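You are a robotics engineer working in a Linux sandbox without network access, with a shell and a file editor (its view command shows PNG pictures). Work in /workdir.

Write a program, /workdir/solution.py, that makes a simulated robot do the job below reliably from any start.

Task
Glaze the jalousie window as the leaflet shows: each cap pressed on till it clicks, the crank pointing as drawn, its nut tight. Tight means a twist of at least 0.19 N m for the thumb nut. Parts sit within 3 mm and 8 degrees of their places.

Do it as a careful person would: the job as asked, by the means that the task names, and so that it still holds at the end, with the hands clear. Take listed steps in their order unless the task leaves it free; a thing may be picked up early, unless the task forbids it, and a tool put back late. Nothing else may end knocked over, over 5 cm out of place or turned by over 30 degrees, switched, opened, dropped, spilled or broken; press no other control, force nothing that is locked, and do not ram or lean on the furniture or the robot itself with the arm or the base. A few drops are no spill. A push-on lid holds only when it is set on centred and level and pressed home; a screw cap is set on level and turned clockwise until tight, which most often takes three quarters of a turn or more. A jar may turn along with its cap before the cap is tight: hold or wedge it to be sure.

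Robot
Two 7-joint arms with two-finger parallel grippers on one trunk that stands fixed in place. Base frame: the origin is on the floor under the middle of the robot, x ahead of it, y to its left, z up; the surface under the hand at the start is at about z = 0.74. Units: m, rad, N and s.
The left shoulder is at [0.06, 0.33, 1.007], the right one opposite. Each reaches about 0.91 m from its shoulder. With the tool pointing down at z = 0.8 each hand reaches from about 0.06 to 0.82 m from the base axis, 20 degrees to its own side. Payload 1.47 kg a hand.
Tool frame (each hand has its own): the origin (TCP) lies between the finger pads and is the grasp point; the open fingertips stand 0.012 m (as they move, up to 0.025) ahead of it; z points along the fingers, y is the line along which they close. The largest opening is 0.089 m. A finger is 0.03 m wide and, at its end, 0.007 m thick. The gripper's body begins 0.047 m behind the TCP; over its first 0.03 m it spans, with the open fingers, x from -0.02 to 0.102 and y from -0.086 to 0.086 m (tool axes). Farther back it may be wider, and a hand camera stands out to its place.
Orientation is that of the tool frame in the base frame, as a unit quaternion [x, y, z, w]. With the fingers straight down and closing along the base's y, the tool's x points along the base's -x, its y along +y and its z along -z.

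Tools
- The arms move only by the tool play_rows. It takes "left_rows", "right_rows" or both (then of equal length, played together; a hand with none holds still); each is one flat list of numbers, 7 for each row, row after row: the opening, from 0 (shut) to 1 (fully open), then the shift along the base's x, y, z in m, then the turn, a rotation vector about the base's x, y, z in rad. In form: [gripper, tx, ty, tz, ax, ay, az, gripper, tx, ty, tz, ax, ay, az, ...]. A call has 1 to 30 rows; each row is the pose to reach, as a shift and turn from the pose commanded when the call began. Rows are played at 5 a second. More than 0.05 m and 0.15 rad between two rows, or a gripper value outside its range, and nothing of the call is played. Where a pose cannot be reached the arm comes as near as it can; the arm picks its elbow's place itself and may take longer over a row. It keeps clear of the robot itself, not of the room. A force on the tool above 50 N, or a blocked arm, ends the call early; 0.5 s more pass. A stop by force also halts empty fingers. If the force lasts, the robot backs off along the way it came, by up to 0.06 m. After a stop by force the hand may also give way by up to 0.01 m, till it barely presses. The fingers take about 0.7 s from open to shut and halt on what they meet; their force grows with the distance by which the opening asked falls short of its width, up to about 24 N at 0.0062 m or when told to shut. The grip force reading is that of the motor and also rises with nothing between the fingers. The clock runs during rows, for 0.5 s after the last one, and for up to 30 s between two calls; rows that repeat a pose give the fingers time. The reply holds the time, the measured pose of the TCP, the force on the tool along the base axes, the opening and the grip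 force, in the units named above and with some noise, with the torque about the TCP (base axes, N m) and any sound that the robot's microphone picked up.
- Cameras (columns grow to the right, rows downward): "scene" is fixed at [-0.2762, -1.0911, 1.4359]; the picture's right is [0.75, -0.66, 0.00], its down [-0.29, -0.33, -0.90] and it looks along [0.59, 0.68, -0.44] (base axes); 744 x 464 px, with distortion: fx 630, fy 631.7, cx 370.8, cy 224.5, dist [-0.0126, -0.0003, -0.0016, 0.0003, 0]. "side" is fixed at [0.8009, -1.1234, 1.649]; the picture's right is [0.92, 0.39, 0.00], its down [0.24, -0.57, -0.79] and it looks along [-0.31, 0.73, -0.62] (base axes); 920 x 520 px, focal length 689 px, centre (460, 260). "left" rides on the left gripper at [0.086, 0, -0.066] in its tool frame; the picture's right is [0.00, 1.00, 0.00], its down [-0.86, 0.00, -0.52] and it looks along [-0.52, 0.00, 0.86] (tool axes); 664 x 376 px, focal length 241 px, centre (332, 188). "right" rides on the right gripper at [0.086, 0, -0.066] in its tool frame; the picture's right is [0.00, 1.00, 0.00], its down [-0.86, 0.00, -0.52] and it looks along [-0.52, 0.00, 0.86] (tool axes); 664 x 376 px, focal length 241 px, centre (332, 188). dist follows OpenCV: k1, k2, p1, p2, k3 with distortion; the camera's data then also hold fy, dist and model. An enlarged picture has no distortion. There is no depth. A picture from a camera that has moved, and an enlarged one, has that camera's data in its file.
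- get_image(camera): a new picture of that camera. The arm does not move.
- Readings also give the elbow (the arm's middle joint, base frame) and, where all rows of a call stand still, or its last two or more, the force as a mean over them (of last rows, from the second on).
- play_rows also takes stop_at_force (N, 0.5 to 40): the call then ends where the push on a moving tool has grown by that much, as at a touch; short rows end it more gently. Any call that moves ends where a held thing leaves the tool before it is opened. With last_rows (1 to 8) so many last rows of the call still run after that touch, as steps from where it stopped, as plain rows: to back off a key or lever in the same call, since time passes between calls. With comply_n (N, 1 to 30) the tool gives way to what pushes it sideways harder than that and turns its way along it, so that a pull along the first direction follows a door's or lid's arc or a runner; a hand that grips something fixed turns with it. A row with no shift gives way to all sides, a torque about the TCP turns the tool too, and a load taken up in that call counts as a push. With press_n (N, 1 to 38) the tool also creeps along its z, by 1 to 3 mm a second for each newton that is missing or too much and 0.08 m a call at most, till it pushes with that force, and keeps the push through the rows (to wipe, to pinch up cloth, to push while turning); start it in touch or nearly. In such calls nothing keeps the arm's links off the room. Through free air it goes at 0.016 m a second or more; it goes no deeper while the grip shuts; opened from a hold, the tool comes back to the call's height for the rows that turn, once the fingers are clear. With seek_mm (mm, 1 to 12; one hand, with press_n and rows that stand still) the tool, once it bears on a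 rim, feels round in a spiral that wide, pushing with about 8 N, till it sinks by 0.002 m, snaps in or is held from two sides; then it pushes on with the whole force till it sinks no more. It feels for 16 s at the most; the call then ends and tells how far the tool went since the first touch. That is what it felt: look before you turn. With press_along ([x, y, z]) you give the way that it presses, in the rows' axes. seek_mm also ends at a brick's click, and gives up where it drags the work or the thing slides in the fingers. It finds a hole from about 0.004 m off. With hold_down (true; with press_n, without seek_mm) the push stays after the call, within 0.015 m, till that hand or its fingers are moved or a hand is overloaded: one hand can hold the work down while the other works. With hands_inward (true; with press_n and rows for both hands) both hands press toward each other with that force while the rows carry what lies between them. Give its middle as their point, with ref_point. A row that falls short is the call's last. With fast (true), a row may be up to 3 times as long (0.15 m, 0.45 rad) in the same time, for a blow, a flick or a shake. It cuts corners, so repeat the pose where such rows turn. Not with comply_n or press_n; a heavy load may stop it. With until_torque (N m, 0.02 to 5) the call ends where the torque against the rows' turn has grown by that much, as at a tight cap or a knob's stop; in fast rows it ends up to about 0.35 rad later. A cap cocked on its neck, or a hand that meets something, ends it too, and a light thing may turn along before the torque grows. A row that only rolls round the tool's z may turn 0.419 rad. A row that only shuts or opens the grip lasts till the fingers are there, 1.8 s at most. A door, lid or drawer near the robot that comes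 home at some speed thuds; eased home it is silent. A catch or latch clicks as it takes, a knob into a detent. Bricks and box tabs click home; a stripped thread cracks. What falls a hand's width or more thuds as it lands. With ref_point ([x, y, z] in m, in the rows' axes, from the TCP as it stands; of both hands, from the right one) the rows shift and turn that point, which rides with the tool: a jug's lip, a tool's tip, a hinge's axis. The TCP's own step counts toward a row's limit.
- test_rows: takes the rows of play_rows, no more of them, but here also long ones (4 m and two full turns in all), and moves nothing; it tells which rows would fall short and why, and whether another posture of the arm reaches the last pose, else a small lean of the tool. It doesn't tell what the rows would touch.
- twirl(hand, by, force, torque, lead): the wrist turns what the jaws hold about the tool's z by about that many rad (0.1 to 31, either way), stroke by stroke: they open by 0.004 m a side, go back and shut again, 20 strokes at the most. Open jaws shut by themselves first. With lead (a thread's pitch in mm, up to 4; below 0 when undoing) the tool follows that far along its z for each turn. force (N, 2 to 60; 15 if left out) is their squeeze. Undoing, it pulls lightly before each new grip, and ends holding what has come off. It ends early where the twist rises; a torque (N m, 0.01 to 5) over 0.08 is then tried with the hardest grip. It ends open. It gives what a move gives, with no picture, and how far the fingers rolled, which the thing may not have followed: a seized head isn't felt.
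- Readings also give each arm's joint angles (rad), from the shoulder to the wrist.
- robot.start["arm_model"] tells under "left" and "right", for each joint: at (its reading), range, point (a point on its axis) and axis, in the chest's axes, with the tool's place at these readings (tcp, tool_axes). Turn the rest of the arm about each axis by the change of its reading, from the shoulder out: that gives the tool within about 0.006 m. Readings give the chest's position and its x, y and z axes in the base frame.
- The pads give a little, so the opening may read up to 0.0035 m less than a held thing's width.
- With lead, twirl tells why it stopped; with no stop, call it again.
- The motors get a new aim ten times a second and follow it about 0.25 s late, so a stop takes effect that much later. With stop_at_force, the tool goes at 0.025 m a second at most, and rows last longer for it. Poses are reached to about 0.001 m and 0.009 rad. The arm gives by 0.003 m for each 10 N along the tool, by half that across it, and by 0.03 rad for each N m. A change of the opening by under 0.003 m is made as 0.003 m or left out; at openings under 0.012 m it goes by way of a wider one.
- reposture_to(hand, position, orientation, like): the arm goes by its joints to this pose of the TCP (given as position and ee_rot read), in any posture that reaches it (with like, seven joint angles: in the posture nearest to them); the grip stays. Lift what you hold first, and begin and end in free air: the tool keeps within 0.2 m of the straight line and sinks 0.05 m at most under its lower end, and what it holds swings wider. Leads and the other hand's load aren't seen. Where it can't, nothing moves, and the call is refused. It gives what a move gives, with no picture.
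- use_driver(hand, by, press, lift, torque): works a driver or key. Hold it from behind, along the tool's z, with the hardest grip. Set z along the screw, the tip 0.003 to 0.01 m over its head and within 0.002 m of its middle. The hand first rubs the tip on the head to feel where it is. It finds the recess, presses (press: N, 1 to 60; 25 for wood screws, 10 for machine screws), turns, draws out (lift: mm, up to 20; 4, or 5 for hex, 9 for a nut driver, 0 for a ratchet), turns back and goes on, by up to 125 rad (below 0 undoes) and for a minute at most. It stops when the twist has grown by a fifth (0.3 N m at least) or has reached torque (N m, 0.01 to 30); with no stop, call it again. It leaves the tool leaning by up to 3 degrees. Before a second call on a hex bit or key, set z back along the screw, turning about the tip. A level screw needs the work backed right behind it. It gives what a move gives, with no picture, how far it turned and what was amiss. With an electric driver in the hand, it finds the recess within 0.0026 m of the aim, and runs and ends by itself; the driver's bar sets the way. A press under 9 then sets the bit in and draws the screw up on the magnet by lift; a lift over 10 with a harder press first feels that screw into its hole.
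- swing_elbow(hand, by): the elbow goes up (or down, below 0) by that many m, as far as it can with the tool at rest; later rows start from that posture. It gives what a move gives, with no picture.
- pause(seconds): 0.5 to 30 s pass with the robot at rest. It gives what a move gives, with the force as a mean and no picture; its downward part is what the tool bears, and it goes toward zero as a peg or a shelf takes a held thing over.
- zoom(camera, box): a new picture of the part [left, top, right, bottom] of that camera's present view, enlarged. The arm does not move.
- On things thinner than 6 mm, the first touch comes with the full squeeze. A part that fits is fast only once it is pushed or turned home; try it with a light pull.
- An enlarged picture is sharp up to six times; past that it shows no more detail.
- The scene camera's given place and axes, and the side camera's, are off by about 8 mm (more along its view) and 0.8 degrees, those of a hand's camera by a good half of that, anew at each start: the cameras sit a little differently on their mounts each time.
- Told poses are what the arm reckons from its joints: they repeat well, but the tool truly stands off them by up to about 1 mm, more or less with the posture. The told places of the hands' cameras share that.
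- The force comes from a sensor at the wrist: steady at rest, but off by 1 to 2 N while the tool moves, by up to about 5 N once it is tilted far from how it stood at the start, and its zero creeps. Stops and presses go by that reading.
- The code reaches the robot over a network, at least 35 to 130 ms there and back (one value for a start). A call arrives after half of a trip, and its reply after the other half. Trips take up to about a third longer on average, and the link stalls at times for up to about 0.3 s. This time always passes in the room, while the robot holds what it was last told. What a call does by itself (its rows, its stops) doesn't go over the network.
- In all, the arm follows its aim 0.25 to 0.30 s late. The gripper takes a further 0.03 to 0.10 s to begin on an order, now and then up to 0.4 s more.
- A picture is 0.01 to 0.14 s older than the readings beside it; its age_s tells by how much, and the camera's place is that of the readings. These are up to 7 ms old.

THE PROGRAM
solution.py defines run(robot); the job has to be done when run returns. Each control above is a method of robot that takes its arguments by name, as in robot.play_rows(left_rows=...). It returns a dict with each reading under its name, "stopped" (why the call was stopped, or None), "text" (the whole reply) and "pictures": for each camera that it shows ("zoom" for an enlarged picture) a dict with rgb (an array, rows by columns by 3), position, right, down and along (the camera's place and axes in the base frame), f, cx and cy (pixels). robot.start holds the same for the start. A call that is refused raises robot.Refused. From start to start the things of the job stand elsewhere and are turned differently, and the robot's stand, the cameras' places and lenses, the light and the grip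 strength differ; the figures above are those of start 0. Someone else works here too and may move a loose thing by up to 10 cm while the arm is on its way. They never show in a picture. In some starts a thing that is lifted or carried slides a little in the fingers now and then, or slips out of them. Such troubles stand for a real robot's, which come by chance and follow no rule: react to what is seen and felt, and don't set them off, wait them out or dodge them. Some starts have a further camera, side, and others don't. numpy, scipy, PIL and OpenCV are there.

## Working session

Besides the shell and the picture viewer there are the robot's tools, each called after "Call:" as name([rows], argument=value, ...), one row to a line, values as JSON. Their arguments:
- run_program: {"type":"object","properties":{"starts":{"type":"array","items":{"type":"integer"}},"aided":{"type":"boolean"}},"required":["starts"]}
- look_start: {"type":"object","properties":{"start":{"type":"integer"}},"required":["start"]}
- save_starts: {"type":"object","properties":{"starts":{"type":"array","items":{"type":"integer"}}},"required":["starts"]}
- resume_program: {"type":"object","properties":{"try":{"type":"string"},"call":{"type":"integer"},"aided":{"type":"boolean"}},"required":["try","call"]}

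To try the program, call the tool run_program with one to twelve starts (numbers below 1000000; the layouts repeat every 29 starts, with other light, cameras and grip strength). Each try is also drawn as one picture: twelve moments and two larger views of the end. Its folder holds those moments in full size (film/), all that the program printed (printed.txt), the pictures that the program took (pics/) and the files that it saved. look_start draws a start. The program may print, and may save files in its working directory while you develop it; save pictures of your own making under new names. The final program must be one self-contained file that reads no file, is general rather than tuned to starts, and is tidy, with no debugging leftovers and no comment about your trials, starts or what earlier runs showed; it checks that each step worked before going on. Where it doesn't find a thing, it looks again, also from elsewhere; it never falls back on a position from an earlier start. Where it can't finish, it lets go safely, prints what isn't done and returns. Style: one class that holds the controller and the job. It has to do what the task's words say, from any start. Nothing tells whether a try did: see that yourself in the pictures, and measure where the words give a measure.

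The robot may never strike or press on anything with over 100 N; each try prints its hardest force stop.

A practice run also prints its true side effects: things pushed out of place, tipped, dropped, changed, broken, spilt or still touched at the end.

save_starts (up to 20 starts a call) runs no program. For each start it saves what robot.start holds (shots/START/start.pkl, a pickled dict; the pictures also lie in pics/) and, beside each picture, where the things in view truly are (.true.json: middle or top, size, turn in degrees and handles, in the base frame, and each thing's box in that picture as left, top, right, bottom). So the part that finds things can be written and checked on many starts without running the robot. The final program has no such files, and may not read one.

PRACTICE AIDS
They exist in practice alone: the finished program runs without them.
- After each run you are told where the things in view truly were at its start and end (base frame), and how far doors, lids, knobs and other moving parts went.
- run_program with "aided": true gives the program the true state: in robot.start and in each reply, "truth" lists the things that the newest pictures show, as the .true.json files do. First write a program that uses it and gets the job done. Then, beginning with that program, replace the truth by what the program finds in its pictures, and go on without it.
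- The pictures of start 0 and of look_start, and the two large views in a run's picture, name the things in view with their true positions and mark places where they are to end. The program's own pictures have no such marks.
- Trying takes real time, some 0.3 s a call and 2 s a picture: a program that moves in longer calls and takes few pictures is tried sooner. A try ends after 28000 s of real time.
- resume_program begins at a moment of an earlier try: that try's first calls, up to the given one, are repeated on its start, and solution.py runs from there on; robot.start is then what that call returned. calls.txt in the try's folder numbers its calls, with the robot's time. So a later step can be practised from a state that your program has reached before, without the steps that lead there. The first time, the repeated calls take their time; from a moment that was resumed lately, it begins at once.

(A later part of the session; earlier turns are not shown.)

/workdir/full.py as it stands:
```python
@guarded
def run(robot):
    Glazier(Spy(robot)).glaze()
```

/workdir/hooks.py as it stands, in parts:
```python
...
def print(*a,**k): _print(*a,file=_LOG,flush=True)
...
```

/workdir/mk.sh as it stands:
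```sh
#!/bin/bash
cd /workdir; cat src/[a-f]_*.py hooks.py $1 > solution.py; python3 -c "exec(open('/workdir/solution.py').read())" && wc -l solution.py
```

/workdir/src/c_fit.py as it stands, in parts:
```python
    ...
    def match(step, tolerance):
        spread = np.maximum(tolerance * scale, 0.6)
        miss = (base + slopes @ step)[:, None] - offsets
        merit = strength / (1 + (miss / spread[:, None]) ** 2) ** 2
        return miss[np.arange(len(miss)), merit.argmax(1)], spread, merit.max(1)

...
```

Call:
resume_program(try="044_start97", call=213)

```text
start 97: the program ran to its end; ended at 463 s after 100 calls; force stops 0; side effects: none; picture: runs/045_start97/film.png
truly, at the start (base frame, m): green slat middle [0.602, 0.309, 0.798], turned -58.0 degrees; green slat middle [0.644, 0.241, 0.798], turned -58.0 degrees; frosted slat middle [0.581, 0.343, 0.798], turned -58.0 degrees; frosted slat middle [0.623, 0.275, 0.798], turned -58.0 degrees; window crank middle [0.459, -0.53, 0.757], turned -124.0 degrees; clip cap middle [0.564, -0.434, 0.748], turned -169.0 degrees; clip cap middle [0.569, -0.3, 0.748], turned -116.0 degrees; clip cap middle [0.633, -0.546, 0.748], turned 82.0 degrees; clip cap middle [0.704, -0.508, 0.748], turned 39.0 degrees; clip cap middle [0.416, -0.377, 0.748], turned 147.0 degrees; clip cap middle [0.584, 0.003, 0.748], turned -127.0 degrees; clip cap middle [0.712, -0.415, 0.748], turned 25.0 degrees; clip cap middle [0.522, -0.126, 0.748], turned 49.0 degrees; thumb nut middle [0.61, -0.368, 0.747], turned -72.0 degrees; slat holder middle [0.613, 0.292, 0.76], turned -58.0 degrees
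truly, at the end (base frame, m): green slat middle [0.566, 0.022, 0.804], turned -90.0 degrees; green slat middle [0.566, 0.111, 0.804], turned -90.0 degrees; frosted slat middle [0.566, -0.156, 0.804], turned -90.0 degrees; frosted slat middle [0.565, -0.067, 0.804], turned -90.0 degrees; window crank middle [0.459, -0.53, 0.757], turned -124.0 degrees; clip cap middle [0.564, -0.434, 0.748], turned -169.0 degrees; clip cap middle [0.569, -0.3, 0.748], turned -116.0 degrees; clip cap middle [0.633, -0.546, 0.748], turned 82.0 degrees; clip cap middle [0.704, -0.508, 0.748], turned 39.0 degrees; clip cap middle [0.416, -0.377, 0.748], turned 147.0 degrees; clip cap middle [0.511, -0.315, 0.748], turned 180.0 degrees; clip cap middle [0.712, -0.415, 0.748], turned 25.0 degrees; clip cap middle [0.451, -0.316, 0.75], turned 0.0 degrees; thumb nut middle [0.61, -0.368, 0.747], turned -72.0 degrees
real 408
```

Call:
resume_program(try="043_start58", call=408)

```text
start 58: the program ran to its end; ended at 724 s after 88 calls; force stops 0; side effects: none; picture: runs/046_start58/film.png
truly, at the start (base frame, m): green slat middle [0.49, 0.353, 0.798], turned -105.0 degrees; green slat middle [0.47, 0.276, 0.798], turned -105.0 degrees; frosted slat middle [0.501, 0.392, 0.798], turned -105.0 degrees; frosted slat middle [0.48, 0.315, 0.798], turned -105.0 degrees; window crank middle [0.346, -0.29, 0.757], turned -8.0 degrees; clip cap middle [0.43, -0.058, 0.748], turned -169.0 degrees; clip cap middle [0.469, 0.018, 0.748], turned 69.0 degrees; clip cap middle [0.664, -0.385, 0.748], turned 147.0 degrees; clip cap middle [0.573, -0.29, 0.748], turned 19.0 degrees; clip cap middle [0.378, -0.396, 0.748], turned -85.0 degrees; clip cap middle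 [0.525, -0.263, 0.748], turned -26.0 degrees; clip cap middle [0.518, -0.022, 0.748], turned -7.0 degrees; clip cap middle [0.642, -0.029, 0.748], turned -114.0 degrees; thumb nut middle [0.545, -0.528, 0.747], turned -17.0 degrees; slat holder middle [0.485, 0.334, 0.76], turned -105.0 degrees
truly, at the end (base frame, m): green slat middle [0.465, 0.071, 0.804], turned -90.0 degrees; green slat middle [0.465, 0.16, 0.804], turned -90.0 degrees; frosted slat middle [0.465, -0.107, 0.804], turned -90.0 degrees; frosted slat middle [0.465, -0.018, 0.804], turned -90.0 degrees; window crank middle [0.346, -0.29, 0.757], turned -8.0 degrees; clip cap middle [0.359, 0.071, 0.863], turned 90.0 degrees; clip cap middle [0.571, -0.018, 0.863], turned 90.0 degrees; clip cap middle [0.571, 0.16, 0.863], turned 90.0 degrees; clip cap middle [0.571, 0.071, 0.863], turned 90.0 degrees; clip cap middle [0.359, 0.16, 0.863], turned -90.0 degrees; clip cap middle [0.359, -0.018, 0.863], turned -91.0 degrees; clip cap middle [0.571, -0.107, 0.863], turned 90.0 degrees; clip cap middle [0.359, -0.107, 0.863], turned -90.0 degrees; thumb nut middle [0.545, -0.528, 0.747], turned -17.0 degrees; slat holder middle [0.485, 0.334, 0.76], turned -105.0 degrees
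real 645
```

Call:
resume_program(try="043_start60", call=405)

```text
start 60: the program ran to its end; ended at 750 s after 105 calls; force stops 0; side effects: none; picture: runs/047_start60/film.png
truly, at the start (base frame, m): green slat middle [0.427, 0.565, 0.798], turned -77.0 degrees; green slat middle [0.444, 0.487, 0.798], turned -77.0 degrees; frosted slat middle [0.418, 0.604, 0.798], turned -77.0 degrees; frosted slat middle [0.435, 0.526, 0.798], turned -77.0 degrees; window crank middle [0.52, 0.115, 0.757], turned -124.0 degrees; clip cap middle [0.411, 0.031, 0.748], turned -140.0 degrees; clip cap middle [0.673, -0.326, 0.748], turned 95.0 degrees; clip cap middle [0.462, -0.128, 0.748], turned -104.0 degrees; clip cap middle [0.3, 0.0, 0.748], turned 101.0 degrees; clip cap middle [0.322, -0.272, 0.748], turned 56.0 degrees; clip cap middle [0.576, -0.328, 0.748], turned -94.0 degrees; clip cap middle [0.517, 0.034, 0.748], turned -66.0 degrees; clip cap middle [0.399, -0.107, 0.748], turned -116.0 degrees; thumb nut middle [0.622, -0.06, 0.747], turned 12.0 degrees; slat holder middle [0.431, 0.546, 0.76], turned -77.0 degrees
truly, at the end (base frame, m): green slat middle [0.465, 0.271, 0.804], turned -90.0 degrees; green slat middle [0.465, 0.36, 0.804], turned -90.0 degrees; frosted slat middle [0.465, 0.093, 0.804], turned -90.0 degrees; frosted slat middle [0.465, 0.182, 0.804], turned -90.0 degrees; window crank middle [0.361, -0.146, 0.757], turned -29.0 degrees; clip cap middle [0.359, 0.182, 0.863], turned 90.0 degrees; clip cap middle [0.571, 0.182, 0.863], turned 90.0 degrees; clip cap middle [0.571, 0.271, 0.863], turned -90.0 degrees; clip cap middle [0.359, 0.36, 0.863], turned 90.0 degrees; clip cap middle [0.571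, 0.36, 0.863], turned 90.0 degrees; clip cap middle [0.359, 0.271, 0.863], turned -91.0 degrees; clip cap middle [0.359, 0.093, 0.863], turned -90.0 degrees; clip cap middle [0.571, 0.093, 0.863], turned -91.0 degrees; thumb nut middle [0.622, -0.06, 0.747], turned 12.0 degrees; slat holder middle [0.431, 0.546, 0.76], turned -78.0 degrees
real 580
```

```bash
cd /workdir; for r in 046_start58 047_start60; do W=150 ./lg runs/$r | grep -vE 'sight_frame|part#.*(nut|crank)|check_load|aim m|lower to|press_n|STOP row' | head -40; echo; done
```

```text
 part#3 cap none [354. -292.] 2.1s
 part#4 cap lie 0 [384. -41.9 739.7] yaw 0 2.1s
 drag [11] right cap [384. -41.9 0.4] [27.7 -11.5 0. ] 0.95
 fit#7 [14] fit_lying m0.50 n86 d [0.9 1.1 0.1 0. -0. -1.4]
 part#9 cap lie 0 [393.9 -39.8 739.6] yaw -1 2.1s
 drag [22] right cap [393.9 -39.8 -1.3] [27.7 -11.5 0. ] 0.95
 fit#10 [25] fit_lying m0.53 n87 d [1.5 0.8 0. 0. 0. 0.9]
 part#12 cap lie 0 [400.5 -38.2 739.6] yaw -6 2.1s
 drag [33] right cap [400.5 -38.2 -5.7] [27.7 -11.5 0. ] 1.31
 fit#13 [36] fit_lying m0.55 n56 d [0.6 0.2 -0. -0. -0. 0.1]
 part#15 cap lie 0 [428. -49.2 739.7] yaw -3 1.7s
 take [48] any cap lie 0 skew 0 floor 10 at [428. -49.2 -2.9] right cost 15.3 pitch -3 slide 4 w 23 open 37 head -93
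 fit#16 [51] fit_lying m0.61 n94 d [0.7 0.7 0. 0. -0. -2.2]
 lifted t= 682.4 23.2 27.5 [0.3, 0.1, 0.4]
 part#18 cap lie 0 [430.1 -267.2 739.7] yaw 2 2.2s
 take [67] ready cap lie 0 skew 0 floor 4 at [430.1 -267.2 1.6] right cost 1.2 pitch 20 slide 4 w 23 open 37 head -88
 fit#19 [70] fit_lying m0.60 n94 d [-0.2 1.3 0.1 -0. -0. -0.3]
 lifted t= 708.5 23.2 27.9 [0.4, 0.5, 0.0]
 fit#23 [86] confirm m0.62 n94 d [0. -0.4 1.3 0. 0.8 -0.1]
== near_cap_4: call 86 t=722 real=644
Not done: near cap 4, the crank, the thumb nut

 part#3 cap lie 3 [388.3 129.3 756.1] yaw 50 2.2s
 drag [10] right cap [388.3 129.3 -0. ] [27.7 11.5 0. ] 0.6
 fit#6 [13] fit_lying m0.59 n121 d [-0.2 -0.4 0.1 0. 0. -0.2]
 part#8 cap lie 0 [414.4 139.4 739.3] yaw 50 1.9s
 take [21] any cap lie 0 skew 38 floor 10 at [414.4 139.4 50. ] right cost 14.9 pitch -3 slide 0 w 20 open 44 head -92
 fit#9 [24] fit_lying m0.33 n93 d [-0.8 0.2 0. -0. 0. 0.1]
 lifted t= 632.6 29.6 27.9 [0.6, 0.3, 0.5]
 part#11 cap lie 3 [430.5 -64. 756.2] yaw 53 2.4s
 take [40] any cap lie 3 skew 0 floor 0 at [430.5 -64. 0. ] right cost -3.1 pitch 55 slide 0 w 23 open 37 head 143
 fit#12 [43] fit_lying m0.37 n97 d [-0.3 0.2 0. 0. 0. -0. ]
 lifted t= 661.2 22.8 27.4 [0.8, 0.2, 0.1]
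 part#14 cap lie 1 [428.9 -107.1 749.3] yaw 177 2.4s
 take [58] any cap lie 1 skew 0 floor 0 at [428.9 -107.1 125.8] right cost -2.7 pitch -25 slide 0 w 23 open 37 head 87
 [61] REPOSTURE [-0.01, -0.44, -0.195, 2.218, -0.019, 1.018, -0.19]
 fit#15 [63] fit_lying m0.52 n94 d [0.6 0.2 0.1 -0. -0. 0.1]
 lifted t= 699.2 23.2 28.5 [0.2, -0.2, 0.3]
 part#17 cap lie 0 [439.1 -99. 739.3] yaw 37 2.5s
 take [77] ready cap lie 0 skew 0 floor 4 at [439.1 -99. 37.3] left cost 0.2 pitch 20 slide 0 w 20 open 34 head 37
 fit#18 [82] fit_lying m0.51 n92 d [-1.5 -1.9 0.1 0. 0. -0.1]
 lifted t= 732.1 20.1 28.1 [0.0, -0.5, -0.6]
 fit#22 [100] confirm m0.66 n92 d [1. 0. 3.5 0.5 2.2 -0.3]
== near_cap_4: call 100 t=747 real=579
Not done: near cap 4, the crank, the thumb nut
```

```bash
cd /workdir; ./mk.sh full.py
```

```text
1905 solution.py
```

Call:
run_program(starts=[99,100,101,128,129,130,127,126,118,119,120,122])

```text
start 99: the program ran to its end; ended at 794 s after 547 calls; force stops 0; side effects: none; picture: runs/048_start99/film.png
truly, at the start (base frame, m): green slat middle [0.472, 0.613, 0.798], turned -79.0 degrees; green slat middle [0.488, 0.534, 0.798], turned -79.0 degrees; frosted slat middle [0.464, 0.652, 0.798], turned -79.0 degrees; frosted slat middle [0.48, 0.573, 0.798], turned -79.0 degrees; window crank middle [0.542, -0.322, 0.757], turned -53.0 degrees; clip cap middle [0.59, 0.086, 0.748], turned -3.0 degrees; clip cap middle [0.514, -0.214, 0.748], turned -14.0 degrees; clip cap middle [0.48, -0.133, 0.748], turned -62.0 degrees; clip cap middle [0.509, 0.161, 0.748], turned 58.0 degrees; clip cap middle [0.54, -0.116, 0.748], turned 99.0 degrees; clip cap middle [0.677, 0.25, 0.748], turned 95.0 degrees; clip cap middle [0.514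, 0.114, 0.748], turned -57.0 degrees; clip cap middle [0.745, -0.083, 0.748], turned 30.0 degrees; thumb nut middle [0.485, -0.019, 0.747], turned -12.0 degrees; slat holder middle [0.476, 0.593, 0.76], turned -79.0 degrees
truly, at the end (base frame, m): green slat middle [0.516, 0.322, 0.804], turned -90.0 degrees; green slat middle [0.516, 0.411, 0.804], turned -90.0 degrees; frosted slat middle [0.516, 0.144, 0.804], turned -90.0 degrees; frosted slat middle [0.516, 0.231, 0.804], turned -90.0 degrees; window crank middle [0.435, 0.05, 0.813], turned -30.0 degrees; clip cap middle [0.409, 0.41, 0.863], turned -90.0 degrees; clip cap middle [0.621, 0.321, 0.863], turned 90.0 degrees; clip cap middle [0.621, 0.41, 0.863], turned -90.0 degrees; clip cap middle [0.621, 0.143, 0.863], turned -90.0 degrees; clip cap middle [0.621, 0.232, 0.863], turned 90.0 degrees; clip cap middle [0.409, 0.321, 0.863], turned 90.0 degrees; clip cap middle [0.409, 0.143, 0.863], turned -91.0 degrees; clip cap middle [0.409, 0.232, 0.863], turned -90.0 degrees; thumb nut middle [0.41, 0.065, 0.815], turned -40.0 degrees; slat holder middle [0.476, 0.593, 0.76], turned -79.0 degrees
real 1122

start 100: the program ran to its end; ended at 767 s after 552 calls; force stops 0; side effects: none; picture: runs/048_start100/film.png
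truly, at the start (base frame, m): green slat middle [0.58, 0.388, 0.798], turned -89.0 degrees; green slat middle [0.582, 0.308, 0.798], turned -89.0 degrees; frosted slat middle [0.579, 0.428, 0.798], turned -89.0 degrees; frosted slat middle [0.581, 0.348, 0.798], turned -89.0 degrees; window crank middle [0.704, -0.337, 0.757], turned -130.0 degrees; clip cap middle [0.691, -0.154, 0.748], turned -4.0 degrees; clip cap middle [0.596, 0.017, 0.748], turned 82.0 degrees; clip cap middle [0.613, -0.407, 0.748], turned 169.0 degrees; clip cap middle [0.596, -0.298, 0.748], turned -154.0 degrees; clip cap middle [0.596, -0.077, 0.748], turned -89.0 degrees; clip cap middle [0.578, -0.184, 0.748], turned -131.0 degrees; clip cap middle [0.661, -0.026, 0.748], turned 155.0 degrees; clip cap middle [0.754, -0.526, 0.748], turned -47.0 degrees; thumb nut middle [0.49, -0.392, 0.747], turned -120.0 degrees
truly, at the end (base frame, m): green slat middle [0.616, 0.071, 0.804], turned -90.0 degrees; green slat middle [0.615, 0.161, 0.804], turned -90.0 degrees; frosted slat middle [0.616, -0.107, 0.804], turned -90.0 degrees; frosted slat middle [0.615, -0.017, 0.804], turned -90.0 degrees; window crank middle [0.535, -0.2, 0.813], turned -31.0 degrees; clip cap middle [0.509, -0.107, 0.863], turned -90.0 degrees; clip cap middle [0.509, 0.071, 0.863], turned 90.0 degrees; clip cap middle [0.721, -0.107, 0.863], turned 89.0 degrees; clip cap middle [0.721, -0.018, 0.863], turned -90.0 degrees; clip cap middle [0.509, -0.018, 0.863], turned -90.0 degrees; clip cap middle [0.509, 0.16, 0.863], turned -90.0 degrees; clip cap middle [0.721, 0.16, 0.863], turned -90.0 degrees; clip cap middle [0.721, 0.071, 0.863], turned -90.0 degrees; thumb nut middle [0.51, -0.185, 0.815],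 turned -139.0 degrees; slat holder middle [0.58, 0.368, 0.76], turned -89.0 degrees
real 1142

start 101: the program ran to its end; ended at 760 s after 545 calls; force stops 0; side effects: none; picture: runs/048_start101/film.png
truly, at the start (base frame, m): green slat middle [0.698, 0.408, 0.798], turned -125.0 degrees; green slat middle [0.652, 0.342, 0.798], turned -125.0 degrees; frosted slat middle [0.721, 0.44, 0.798], turned -125.0 degrees; frosted slat middle [0.675, 0.375, 0.798], turned -125.0 degrees; window crank middle [0.792, -0.157, 0.757], turned 144.0 degrees; clip cap middle [0.65, -0.325, 0.748], turned 49.0 degrees; clip cap middle [0.706, -0.26, 0.748], turned -97.0 degrees; clip cap middle [0.765, -0.415, 0.748], turned -35.0 degrees; clip cap middle [0.513, -0.344, 0.748], turned -58.0 degrees; clip cap middle [0.585, 0.066, 0.748], turned -85.0 degrees; clip cap middle [0.695, -0.09, 0.748], turned 106.0 degrees; clip cap middle [0.659, -0.035, 0.748], turned 136.0 degrees; clip cap middle [0.555, -0.259, 0.748], turned -139.0 degrees; thumb nut middle [0.603, -0.138, 0.747], turned 70.0 degrees
truly, at the end (base frame, m): green slat middle [0.616, 0.121, 0.804], turned -90.0 degrees; green slat middle [0.616, 0.21, 0.804], turned -90.0 degrees; frosted slat middle [0.616, -0.057, 0.804], turned -90.0 degrees; frosted slat middle [0.615, 0.032, 0.804], turned -90.0 degrees; window crank middle [0.535, -0.15, 0.813], turned -30.0 degrees; clip cap middle [0.721, 0.032, 0.863], turned -91.0 degrees; clip cap middle [0.721, -0.057, 0.863], turned -90.0 degrees; clip cap middle [0.721, 0.121, 0.863], turned -90.0 degrees; clip cap middle [0.509, 0.121, 0.863], turned -90.0 degrees; clip cap middle [0.509, -0.057, 0.863], turned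 -90.0 degrees; clip cap middle [0.509, 0.032, 0.863], turned 90.0 degrees; clip cap middle [0.509, 0.21, 0.863], turned 90.0 degrees; clip cap middle [0.721, 0.21, 0.863], turned -90.0 degrees; thumb nut middle [0.51, -0.135, 0.815], turned 57.0 degrees
real 1110

start 128: the program ran to its end; ended at 871 s after 616 calls; force stops 0; side effects: none; picture: runs/048_start128/film.png
truly, at the start (base frame, m): green slat middle [0.472, 0.613, 0.798], turned -79.0 degrees; green slat middle [0.488, 0.534, 0.798], turned -79.0 degrees; frosted slat middle [0.464, 0.652, 0.798], turned -79.0 degrees; frosted slat middle [0.48, 0.573, 0.798], turned -79.0 degrees; window crank middle [0.542, -0.322, 0.757], turned -53.0 degrees; clip cap middle [0.59, 0.086, 0.748], turned -3.0 degrees; clip cap middle [0.514, -0.214, 0.748], turned -14.0 degrees; clip cap middle [0.48, -0.133, 0.748], turned -62.0 degrees; clip cap middle [0.509, 0.161, 0.748], turned 58.0 degrees; clip cap middle [0.54, -0.116, 0.748], turned 99.0 degrees; clip cap middle [0.677, 0.25, 0.748], turned 95.0 degrees; clip cap middle [0.514, 0.114, 0.748], turned -57.0 degrees; clip cap middle [0.745, -0.083, 0.748], turned 30.0 degrees; thumb nut middle [0.485, -0.019, 0.747], turned -12.0 degrees
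truly, at the end (base frame, m): green slat middle [0.516, 0.32, 0.804], turned -90.0 degrees; green slat middle [0.515, 0.409, 0.804], turned -90.0 degrees; frosted slat middle [0.515, 0.142, 0.804], turned -90.0 degrees; frosted slat middle [0.515, 0.231, 0.804], turned -90.0 degrees; window crank middle [0.435, 0.05, 0.813], turned -30.0 degrees; clip cap middle [0.621, 0.143, 0.863], turned -90.0 degrees; clip cap middle [0.409, 0.41, 0.863], turned 90.0 degrees; clip cap middle [0.621, 0.41, 0.863], turned -90.0 degrees; clip cap middle [0.409, 0.321, 0.863], turned -90.0 degrees; clip cap middle [0.621, 0.321, 0.863], turned 90.0 degrees; clip cap middle [0.621, 0.232, 0.863], turned 89.0 degrees; clip cap middle [0.409, 0.232, 0.863], turned -91.0 degrees; clip cap middle [0.409, 0.143, 0.863], turned -90.0 degrees; thumb nut middle [0.41, 0.065, 0.815], turned -39.0 degrees; slat holder middle [0.476, 0.593, 0.76], turned -79.0 degrees
real 1227

start 129: the program ran to its end; ended at 772 s after 555 calls; force stops 0; side effects: none; picture: runs/048_start129/film.png
truly, at the start (base frame, m): green slat middle [0.58, 0.388, 0.798], turned -89.0 degrees; green slat middle [0.582, 0.308, 0.798], turned -89.0 degrees; frosted slat middle [0.579, 0.428, 0.798], turned -89.0 degrees; frosted slat middle [0.581, 0.348, 0.798], turned -89.0 degrees; window crank middle [0.704, -0.337, 0.757], turned -130.0 degrees; clip cap middle [0.691, -0.154, 0.748], turned -4.0 degrees; clip cap middle [0.596, 0.017, 0.748], turned 82.0 degrees; clip cap middle [0.613, -0.407, 0.748], turned 169.0 degrees; clip cap middle [0.596, -0.298, 0.748], turned -154.0 degrees; clip cap middle [0.596, -0.077, 0.748], turned -89.0 degrees; clip cap middle [0.578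, -0.184, 0.748], turned -131.0 degrees; clip cap middle [0.661, -0.026, 0.748], turned 155.0 degrees; clip cap middle [0.754, -0.526, 0.748], turned -47.0 degrees; thumb nut middle [0.49, -0.392, 0.747], turned -120.0 degrees; slat holder middle [0.58, 0.368, 0.76], turned -89.0 degrees
truly, at the end (base frame, m): green slat middle [0.616, 0.07, 0.804], turned -90.0 degrees; green slat middle [0.616, 0.16, 0.804], turned -90.0 degrees; frosted slat middle [0.615, -0.108, 0.804], turned -90.0 degrees; frosted slat middle [0.615, -0.019, 0.804], turned -90.0 degrees; window crank middle [0.535, -0.2, 0.813], turned -31.0 degrees; clip cap middle [0.509, -0.107, 0.863], turned -90.0 degrees; clip cap middle [0.509, 0.071, 0.863], turned 90.0 degrees; clip cap middle [0.721, -0.018, 0.863], turned 90.0 degrees; clip cap middle [0.509, 0.16, 0.863], turned -90.0 degrees; clip cap middle [0.509, -0.018, 0.863], turned -90.0 degrees; clip cap middle [0.721, -0.107, 0.863], turned -90.0 degrees; clip cap middle [0.721, 0.16, 0.863], turned -90.0 degrees; clip cap middle [0.721, 0.071, 0.863], turned -90.0 degrees; thumb nut middle [0.51, -0.185, 0.815], turned -140.0 degrees; slat holder middle [0.58, 0.368, 0.76], turned -89.0 degrees
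real 1120

start 130: the program ran to its end; ended at 745 s after 537 calls; force stops 0; side effects: none; picture: runs/048_start130/film.png
truly, at the start (base frame, m): green slat middle [0.698, 0.407, 0.798], turned -125.0 degrees; green slat middle [0.652, 0.342, 0.798], turned -125.0 degrees; frosted slat middle [0.721, 0.44, 0.798], turned -125.0 degrees; frosted slat middle [0.675, 0.375, 0.798], turned -125.0 degrees; window crank middle [0.792, -0.158, 0.757], turned 144.0 degrees; clip cap middle [0.65, -0.325, 0.748], turned 49.0 degrees; clip cap middle [0.706, -0.26, 0.748], turned -97.0 degrees; clip cap middle [0.765, -0.415, 0.748], turned -35.0 degrees; clip cap middle [0.513, -0.344, 0.748], turned -58.0 degrees; clip cap middle [0.585, 0.066, 0.748], turned -85.0 degrees; clip cap middle [0.695, -0.091, 0.748], turned 106.0 degrees; clip cap middle [0.659, -0.035, 0.748], turned 136.0 degrees; clip cap middle [0.555, -0.259, 0.748], turned -139.0 degrees; thumb nut middle [0.603, -0.138, 0.747], turned 70.0 degrees
truly, at the end (base frame, m): green slat middle [0.616, 0.122, 0.804], turned -90.0 degrees; green slat middle [0.615, 0.21, 0.804], turned -90.0 degrees; frosted slat middle [0.615, -0.056, 0.804], turned -90.0 degrees; frosted slat middle [0.615, 0.032, 0.804], turned -90.0 degrees; window crank middle [0.535, -0.15, 0.813], turned -30.0 degrees; clip cap middle [0.721, 0.032, 0.863], turned 90.0 degrees; clip cap middle [0.721, -0.057, 0.863], turned -90.0 degrees; clip cap middle [0.721, 0.121, 0.863], turned -90.0 degrees; clip cap middle [0.509, 0.121, 0.863], turned -90.0 degrees; clip cap middle [0.509, 0.032, 0.863], turned -90.0 degrees; clip cap middle [0.509, 0.21, 0.863], turned 90.0 degrees; clip cap middle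 [0.509, -0.057, 0.863], turned 90.0 degrees; clip cap middle [0.721, 0.21, 0.863], turned -90.0 degrees; thumb nut middle [0.51, -0.135, 0.815], turned 79.0 degrees
real 1067

start 127: the program ran to its end; ended at 934 s after 628 calls; force stops 0; side effects: none; picture: runs/048_start127/film.png
truly, at the start (base frame, m): green slat middle [0.735, 0.32, 0.798], turned -64.0 degrees; green slat middle [0.771, 0.248, 0.798], turned -64.0 degrees; frosted slat middle [0.717, 0.355, 0.798], turned -64.0 degrees; frosted slat middle [0.753, 0.284, 0.798], turned -64.0 degrees; window crank middle [0.568, -0.039, 0.757], turned 50.0 degrees; clip cap middle [0.723, -0.354, 0.748], turned -137.0 degrees; clip cap middle [0.643, -0.093, 0.748], turned -113.0 degrees; clip cap middle [0.484, -0.298, 0.748], turned 179.0 degrees; clip cap middle [0.773, -0.243, 0.748], turned -110.0 degrees; clip cap middle [0.811, -0.102, 0.748], turned -21.0 degrees; clip cap middle [0.664, -0.587, 0.748], turned 180.0 degrees; clip cap middle [0.693, -0.226, 0.748], turned -163.0 degrees; clip cap middle [0.641, -0.291, 0.748], turned 78.0 degrees; thumb nut middle [0.49, -0.513, 0.747], turned 95.0 degrees
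truly, at the end (base frame, m): green slat middle [0.616, 0.021, 0.804], turned -90.0 degrees; green slat middle [0.616, 0.11, 0.804], turned -90.0 degrees; frosted slat middle [0.615, -0.158, 0.804], turned -90.0 degrees; frosted slat middle [0.614, -0.068, 0.804], turned -90.0 degrees; window crank middle [0.535, -0.25, 0.813], turned -31.0 degrees; clip cap middle [0.721, 0.11, 0.863], turned -90.0 degrees; clip cap middle [0.721, 0.021, 0.863], turned 90.0 degrees; clip cap middle [0.509, -0.068, 0.863], turned 90.0 degrees; clip cap middle [0.509, 0.11, 0.863], turned -90.0 degrees; clip cap middle [0.509, 0.021, 0.863], turned -90.0 degrees; clip cap middle [0.721, -0.157, 0.863], turned -91.0 degrees; clip cap middle [0.721, -0.068, 0.863], turned -90.0 degrees; clip cap middle [0.509, -0.157, 0.863], turned -90.0 degrees; thumb nut middle [0.51, -0.235, 0.815], turned 76.0 degrees
real 1395

start 126: the program ran to its end; ended at 772 s after 558 calls; force stops 0; side effects: none; picture: runs/048_start126/film.png
truly, at the start (base frame, m): green slat middle [0.602, 0.309, 0.798], turned -58.0 degrees; green slat middle [0.644, 0.241, 0.798], turned -58.0 degrees; frosted slat middle [0.581, 0.343, 0.798], turned -58.0 degrees; frosted slat middle [0.623, 0.275, 0.798], turned -58.0 degrees; window crank middle [0.459, -0.53, 0.757], turned -124.0 degrees; clip cap middle [0.564, -0.435, 0.748], turned -169.0 degrees; clip cap middle [0.569, -0.3, 0.748], turned -116.0 degrees; clip cap middle [0.633, -0.546, 0.748], turned 82.0 degrees; clip cap middle [0.703, -0.508, 0.748], turned 39.0 degrees; clip cap middle [0.416, -0.377, 0.748], turned 147.0 degrees; clip cap middle [0.584, 0.003, 0.748], turned -127.0 degrees; clip cap middle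 [0.712, -0.415, 0.748], turned 25.0 degrees; clip cap middle [0.522, -0.126, 0.748], turned 49.0 degrees; thumb nut middle [0.61, -0.368, 0.747], turned -72.0 degrees; slat holder middle [0.613, 0.292, 0.76], turned -58.0 degrees
truly, at the end (base frame, m): green slat middle [0.566, 0.021, 0.804], turned -90.0 degrees; green slat middle [0.566, 0.11, 0.804], turned -90.0 degrees; frosted slat middle [0.566, -0.157, 0.804], turned -90.0 degrees; frosted slat middle [0.565, -0.068, 0.804], turned -90.0 degrees; window crank middle [0.485, -0.25, 0.813], turned -31.0 degrees; clip cap middle [0.671, 0.11, 0.863], turned -91.0 degrees; clip cap middle [0.459, -0.157, 0.863], turned 91.0 degrees; clip cap middle [0.671, 0.021, 0.863], turned 89.0 degrees; clip cap middle [0.671, -0.068, 0.863], turned 90.0 degrees; clip cap middle [0.459, 0.11, 0.863], turned 90.0 degrees; clip cap middle [0.459, -0.068, 0.863], turned 90.0 degrees; clip cap middle [0.671, -0.157, 0.863], turned 90.0 degrees; clip cap middle [0.459, 0.021, 0.863], turned -90.0 degrees; thumb nut middle [0.46, -0.235, 0.815], turned -41.0 degrees
real 1124

start 118: the program ran to its end; ended at 760 s after 553 calls; force stops 0; side effects: none; picture: runs/048_start118/film.png
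truly, at the start (base frame, m): green slat middle [0.427, 0.565, 0.798], turned -77.0 degrees; green slat middle [0.444, 0.487, 0.798], turned -77.0 degrees; frosted slat middle [0.418, 0.604, 0.798], turned -77.0 degrees; frosted slat middle [0.435, 0.526, 0.798], turned -77.0 degrees; window crank middle [0.52, 0.115, 0.757], turned -124.0 degrees; clip cap middle [0.411, 0.031, 0.748], turned -140.0 degrees; clip cap middle [0.673, -0.326, 0.748], turned 95.0 degrees; clip cap middle [0.462, -0.128, 0.748], turned -104.0 degrees; clip cap middle [0.3, 0.0, 0.748], turned 101.0 degrees; clip cap middle [0.322, -0.272, 0.748], turned 56.0 degrees; clip cap middle [0.576, -0.328, 0.748], turned -94.0 degrees; clip cap middle [0.517, 0.034, 0.748], turned -66.0 degrees; clip cap middle [0.399, -0.107, 0.748], turned -116.0 degrees; thumb nut middle [0.622, -0.06, 0.747], turned 12.0 degrees
truly, at the end (base frame, m): green slat middle [0.466, 0.271, 0.804], turned -90.0 degrees; green slat middle [0.466, 0.36, 0.804], turned -90.0 degrees; frosted slat middle [0.466, 0.093, 0.804], turned -90.0 degrees; frosted slat middle [0.465, 0.182, 0.804], turned -90.0 degrees; window crank middle [0.385, 0.0, 0.813], turned -30.0 degrees; clip cap middle [0.359, 0.271, 0.863], turned 90.0 degrees; clip cap middle [0.571, 0.182, 0.863], turned 89.0 degrees; clip cap middle [0.571, 0.271, 0.863], turned -90.0 degrees; clip cap middle [0.359, 0.093, 0.863], turned 90.0 degrees; clip cap middle [0.571, 0.36, 0.863], turned 90.0 degrees; clip cap middle [0.571, 0.093, 0.863], turned -90.0 degrees; clip cap middle [0.359, 0.182, 0.863], turned -90.0 degrees; clip cap middle [0.359, 0.36, 0.863], turned -90.0 degrees; thumb nut middle [0.36, 0.015, 0.815], turned 5.0 degrees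; slat holder middle [0.431, 0.546, 0.76], turned -78.0 degrees
real 1142

start 119: the program ran to its end; ended at 923 s after 615 calls; force stops 0; side effects: none; picture: runs/048_start119/film.png
truly, at the start (base frame, m): green slat middle [0.529, 0.464, 0.798], turned -97.0 degrees; green slat middle [0.519, 0.384, 0.798], turned -97.0 degrees; frosted slat middle [0.534, 0.503, 0.798], turned -97.0 degrees; frosted slat middle [0.524, 0.424, 0.798], turned -97.0 degrees; window crank middle [0.632, 0.106, 0.757], turned 38.0 degrees; clip cap middle [0.737, -0.049, 0.748], turned -58.0 degrees; clip cap middle [0.54, -0.167, 0.748], turned 18.0 degrees; clip cap middle [0.771, -0.097, 0.748], turned 126.0 degrees; clip cap middle [0.649, -0.209, 0.748], turned -11.0 degrees; clip cap middle [0.54, 0.029, 0.748], turned 117.0 degrees; clip cap middle [0.489, -0.012, 0.748], turned -52.0 degrees; clip cap middle [0.643, -0.051, 0.748], turned 18.0 degrees; clip cap middle [0.488, -0.208, 0.748], turned -143.0 degrees; thumb nut middle [0.579, -0.283, 0.747], turned 138.0 degrees
truly, at the end (base frame, m): green slat middle [0.566, 0.17, 0.804], turned -90.0 degrees; green slat middle [0.565, 0.259, 0.804], turned -90.0 degrees; frosted slat middle [0.565, -0.006, 0.804], turned -90.0 degrees; frosted slat middle [0.565, 0.083, 0.804], turned -90.0 degrees; window crank middle [0.485, -0.1, 0.813], turned -30.0 degrees; clip cap middle [0.459, -0.007, 0.863], turned -90.0 degrees; clip cap middle [0.459, 0.082, 0.863], turned -90.0 degrees; clip cap middle [0.671, -0.007, 0.863], turned 90.0 degrees; clip cap middle [0.671, 0.082, 0.863], turned -90.0 degrees; clip cap middle [0.459, 0.26, 0.863], turned 89.0 degrees; clip cap middle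 [0.459, 0.171, 0.863], turned -90.0 degrees; clip cap middle [0.671, 0.26, 0.863], turned -90.0 degrees; clip cap middle [0.671, 0.171, 0.863], turned -90.0 degrees; thumb nut middle [0.46, -0.085, 0.815], turned 118.0 degrees; slat holder middle [0.526, 0.444, 0.76], turned -97.0 degrees
real 1317

start 120: the program ran to its end; ended at 865 s after 601 calls; force stops 0; side effects: none; picture: runs/048_start120/film.png
truly, at the start (base frame, m): green slat middle [0.66, 0.47, 0.798], turned -93.0 degrees; green slat middle [0.656, 0.39, 0.798], turned -93.0 degrees; frosted slat middle [0.661, 0.51, 0.798], turned -93.0 degrees; frosted slat middle [0.658, 0.43, 0.798], turned -93.0 degrees; window crank middle [0.611, 0.045, 0.757], turned 28.0 degrees; clip cap middle [0.508, -0.305, 0.748], turned 171.0 degrees; clip cap middle [0.463, -0.381, 0.748], turned 136.0 degrees; clip cap middle [0.606, -0.18, 0.748], turned -83.0 degrees; clip cap middle [0.552, -0.081, 0.748], turned -101.0 degrees; clip cap middle [0.558, -0.239, 0.748], turned 145.0 degrees; clip cap middle [0.482, -0.172, 0.748], turned 81.0 degrees; clip cap middle [0.677, -0.358, 0.748], turned 73.0 degrees; clip cap middle [0.567, -0.468, 0.748], turned 87.0 degrees; thumb nut middle [0.666, -0.079, 0.747], turned 85.0 degrees
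truly, at the end (base frame, m): green slat middle [0.565, 0.171, 0.804], turned -90.0 degrees; green slat middle [0.566, 0.26, 0.804], turned -90.0 degrees; frosted slat middle [0.565, -0.006, 0.804], turned -90.0 degrees; frosted slat middle [0.565, 0.082, 0.804], turned -90.0 degrees; window crank middle [0.485, -0.1, 0.813], turned -30.0 degrees; clip cap middle [0.671, -0.007, 0.863], turned 89.0 degrees; clip cap middle [0.671, 0.171, 0.863], turned -91.0 degrees; clip cap middle [0.459, 0.171, 0.863], turned -90.0 degrees; clip cap middle [0.459, -0.007, 0.863], turned -90.0 degrees; clip cap middle [0.671, 0.26, 0.863], turned 90.0 degrees; clip cap middle [0.459, 0.082, 0.863], turned 89.0 degrees; clip cap middle [0.671, 0.082, 0.863], turned 91.0 degrees; clip cap middle [0.459, 0.26, 0.863], turned 89.0 degrees; thumb nut middle [0.46, -0.085, 0.815], turned 69.0 degrees; slat holder middle [0.659, 0.45, 0.76], turned -93.0 degrees
real 1268

start 122: the program ran to its end; ended at 831 s after 582 calls; force stops 0; side effects: none; picture: runs/048_start122/film.png
truly, at the start (base frame, m): green slat middle [0.659, 0.412, 0.798], turned -90.0 degrees; green slat middle [0.659, 0.332, 0.798], turned -90.0 degrees; frosted slat middle [0.659, 0.452, 0.798], turned -90.0 degrees; frosted slat middle [0.659, 0.372, 0.798], turned -90.0 degrees; window crank middle [0.451, -0.218, 0.757], turned 65.0 degrees; clip cap middle [0.656, -0.036, 0.748], turned -32.0 degrees; clip cap middle [0.786, -0.052, 0.748], turned -145.0 degrees; clip cap middle [0.676, -0.318, 0.748], turned 118.0 degrees; clip cap middle [0.549, -0.059, 0.748], turned -111.0 degrees; clip cap middle [0.417, -0.336, 0.748], turned 146.0 degrees; clip cap middle [0.588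, -0.207, 0.748], turned 168.0 degrees; clip cap middle [0.68, -0.193, 0.748], turned -92.0 degrees; clip cap middle [0.599, -0.113, 0.748], turned 36.0 degrees; thumb nut middle [0.739, -0.198, 0.747], turned 161.0 degrees
truly, at the end (base frame, m): green slat middle [0.566, 0.121, 0.804], turned -90.0 degrees; green slat middle [0.566, 0.21, 0.804], turned -90.0 degrees; frosted slat middle [0.566, -0.056, 0.804], turned -90.0 degrees; frosted slat middle [0.566, 0.032, 0.804], turned -90.0 degrees; window crank middle [0.485, -0.15, 0.813], turned -30.0 degrees; clip cap middle [0.459, 0.032, 0.863], turned -91.0 degrees; clip cap middle [0.459, 0.121, 0.863], turned 90.0 degrees; clip cap middle [0.671, 0.121, 0.863], turned 90.0 degrees; clip cap middle [0.459, 0.21, 0.863], turned 90.0 degrees; clip cap middle [0.671, 0.21, 0.863], turned 89.0 degrees; clip cap middle [0.671, -0.057, 0.863], turned 90.0 degrees; clip cap middle [0.459, -0.057, 0.863], turned -91.0 degrees; clip cap middle [0.671, 0.032, 0.863], turned -91.0 degrees; thumb nut middle [0.46, -0.135, 0.815], turned 142.0 degrees
real 1165
```

```bash
cd /workdir; W=140 ./sm 048 | grep -v "is glazed"; cat > t42.py <<'E'
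"""Distribution of merits per kind of fit, and of the last twists."""
import glob,re,sys,numpy as np,collections
M=collections.defaultdict(list)
for d in sorted(sum((glob.glob(f'runs/{r}_*') for r in sys.argv[1:]),[])):
    kind='';best={}
    for l in open(d+'/log.txt'):
        if m:=re.match(r' take \[\d+\] \w+ (\w+)',l): kind=m[1]
        if m:=re.match(r'\s+fit#(\d+) \[(\d+)\] (\w+) m(\S+) n(\d+)',l):
            k=m[3]+(' '+kind if m[3] in('fit_lying','check_load','aim','confirm') else '')
            best[k,m[2]]=max(best.get((k,m[2]),(0,)),(float(m[4]),d[5:]+'#'+m[1]))
    for (k,_),v in best.items(): M[k].append(v)
for k,v in sorted(M.items()):
    v.sort();print(f'{k:18}',len(v),np.percentile([a for a,_ in v],[2,10,50]).round(2),[f'{a} {b[4:].replace("start","")}' for a,b in v[:5]])
E
python3 t42.py 044 048
```

```text
### 048_start100  == the_thumb_nut: call 549 t=762 real=1138
### 048_start101  == the_thumb_nut: call 539 t=754 real=1105
### 048_start118  == the_thumb_nut: call 550 t=754 real=1139
 [179] t=255.5 play_rows {'fast': False} STOP stopped in row 4 (left hand): the held thing left the tool []
slat 3: the slat slipped from the fingers
### 048_start119  == the_thumb_nut: call 612 t=916 real=1312
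clearing the frame: no part that is needed is in sight and in reach
### 048_start120  == the_thumb_nut: call 598 t=859 real=1263
clearing the frame: a crank is no longer where it lay
 [436] t=624.3 play_rows {'fast': True} STOP stopped in row 4 (right hand): the held thing left the tool []
the crank: the crank slipped from the fingers
### 048_start122  == the_thumb_nut: call 579 t=825 real=1160
### 048_start126  == the_thumb_nut: call 555 t=767 real=1119
slat 1: the slat does not go into the clips
slat 1: the slat does not go into the clips
slat 1: the slat does not go into the clips
### 048_start127  == the_thumb_nut: call 625 t=928 real=1391
clearing the frame: no part that is needed is in sight and in reach
### 048_start128  == the_thumb_nut: call 613 t=865 real=1222
 [290] t=406.8 play_rows {'fast': True} STOP stopped in row 7 (left hand): the held thing left the tool ['heard: thud']
far cap 3: the cap slipped from the fingers
 [441] t=611.1 play_rows {'fast': True} STOP stopped in row 8 (right hand): the held thing left the tool ['heard: thud']
the crank: the crank slipped from the fingers
### 048_start129  == the_thumb_nut: call 549 t=766 real=1115
### 048_start130  == the_thumb_nut: call 528 t=740 real=1063
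near cap 3: a cap is no longer where it lay
### 048_start99  == the_thumb_nut: call 541 t=788 real=1118
near cap 3: a cap is no longer where it lay
aim cap            184 [0.21 0.24 0.32] ['0.15 128#198', '0.19 88#164', '0.19 129#200', '0.2 88#154', '0.21 93#176']
aim crank          23 [0.21 0.26 0.33] ['0.19 93#181', '0.23 90#183', '0.26 129#215', '0.27 88#203', '0.27 130#187']
aim nut            23 [0.21 0.24 0.35] ['0.19 93#186', '0.24 87#169', '0.24 88#208', '0.25 129#220', '0.27 99#221']
check_load cap     184 [0.29 0.36 0.59] ['0.27 89#155', '0.27 90#152', '0.28 95#139', '0.28 119#222', '0.3 129#204']
check_load crank   23 [0.33 0.38 0.48] ['0.31 93#180', '0.36 88#202', '0.37 129#214', '0.4 95#179', '0.41 90#182']
check_load nut     24 [0.1  0.13 0.23] ['0.07 92#191', '0.13 92#193', '0.13 101#188', '0.13 118#255', '0.14 120#265']
confirm cap        184 [0.54 0.58 0.66] ['0.48 130#183', '0.5 130#162', '0.51 128#209', '0.53 118#217', '0.55 98#199']
confirm crank      23 [0.2  0.25 0.35] ['0.19 129#216', '0.22 88#204', '0.25 90#184', '0.25 93#182', '0.28 92#188']
confirm nut        46 [0.35 0.4  0.47] ['0.34 128#239', '0.35 93#187', '0.36 88#209', '0.37 119#269', '0.4 87#170']
find_holder        78 [0.15 0.17 0.4 ] ['0.14 97#178', '0.14 97#301', '0.15 97#123', '0.15 97#228', '0.16 97#138']
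find_window        48 [0.2  0.24 0.31] ['0.19 88#1', '0.2 129#1', '0.21 88#2', '0.22 128#1', '0.24 94#1']
fit_lying cap      292 [0.41 0.48 0.55] ['0.0 91#144', '0.0 130#168', '0.0 99#197', '0.38 95#47', '0.4 98#53']
fit_lying crank    48 [0.21 0.33 0.46] ['0.0 120#72', '0.22 88#195', '0.3 120#252', '0.31 90#41', '0.32 88#200']
fit_lying nut      31 [0.23 0.36 0.41] ['0.07 96#27', '0.33 130#189', '0.36 87#166', '0.36 95#41', '0.36 99#218']
side               390 [0.25 0.32 0.44] ['0.19 92#57', '0.23 90#97', '0.23 100#103', '0.23 119#151', '0.24 97#67']
sight_frame        948 [0.21 0.25 0.33] ['0.19 88#101', '0.19 88#107', '0.19 88#109', '0.19 88#49', '0.2 88#39']
```

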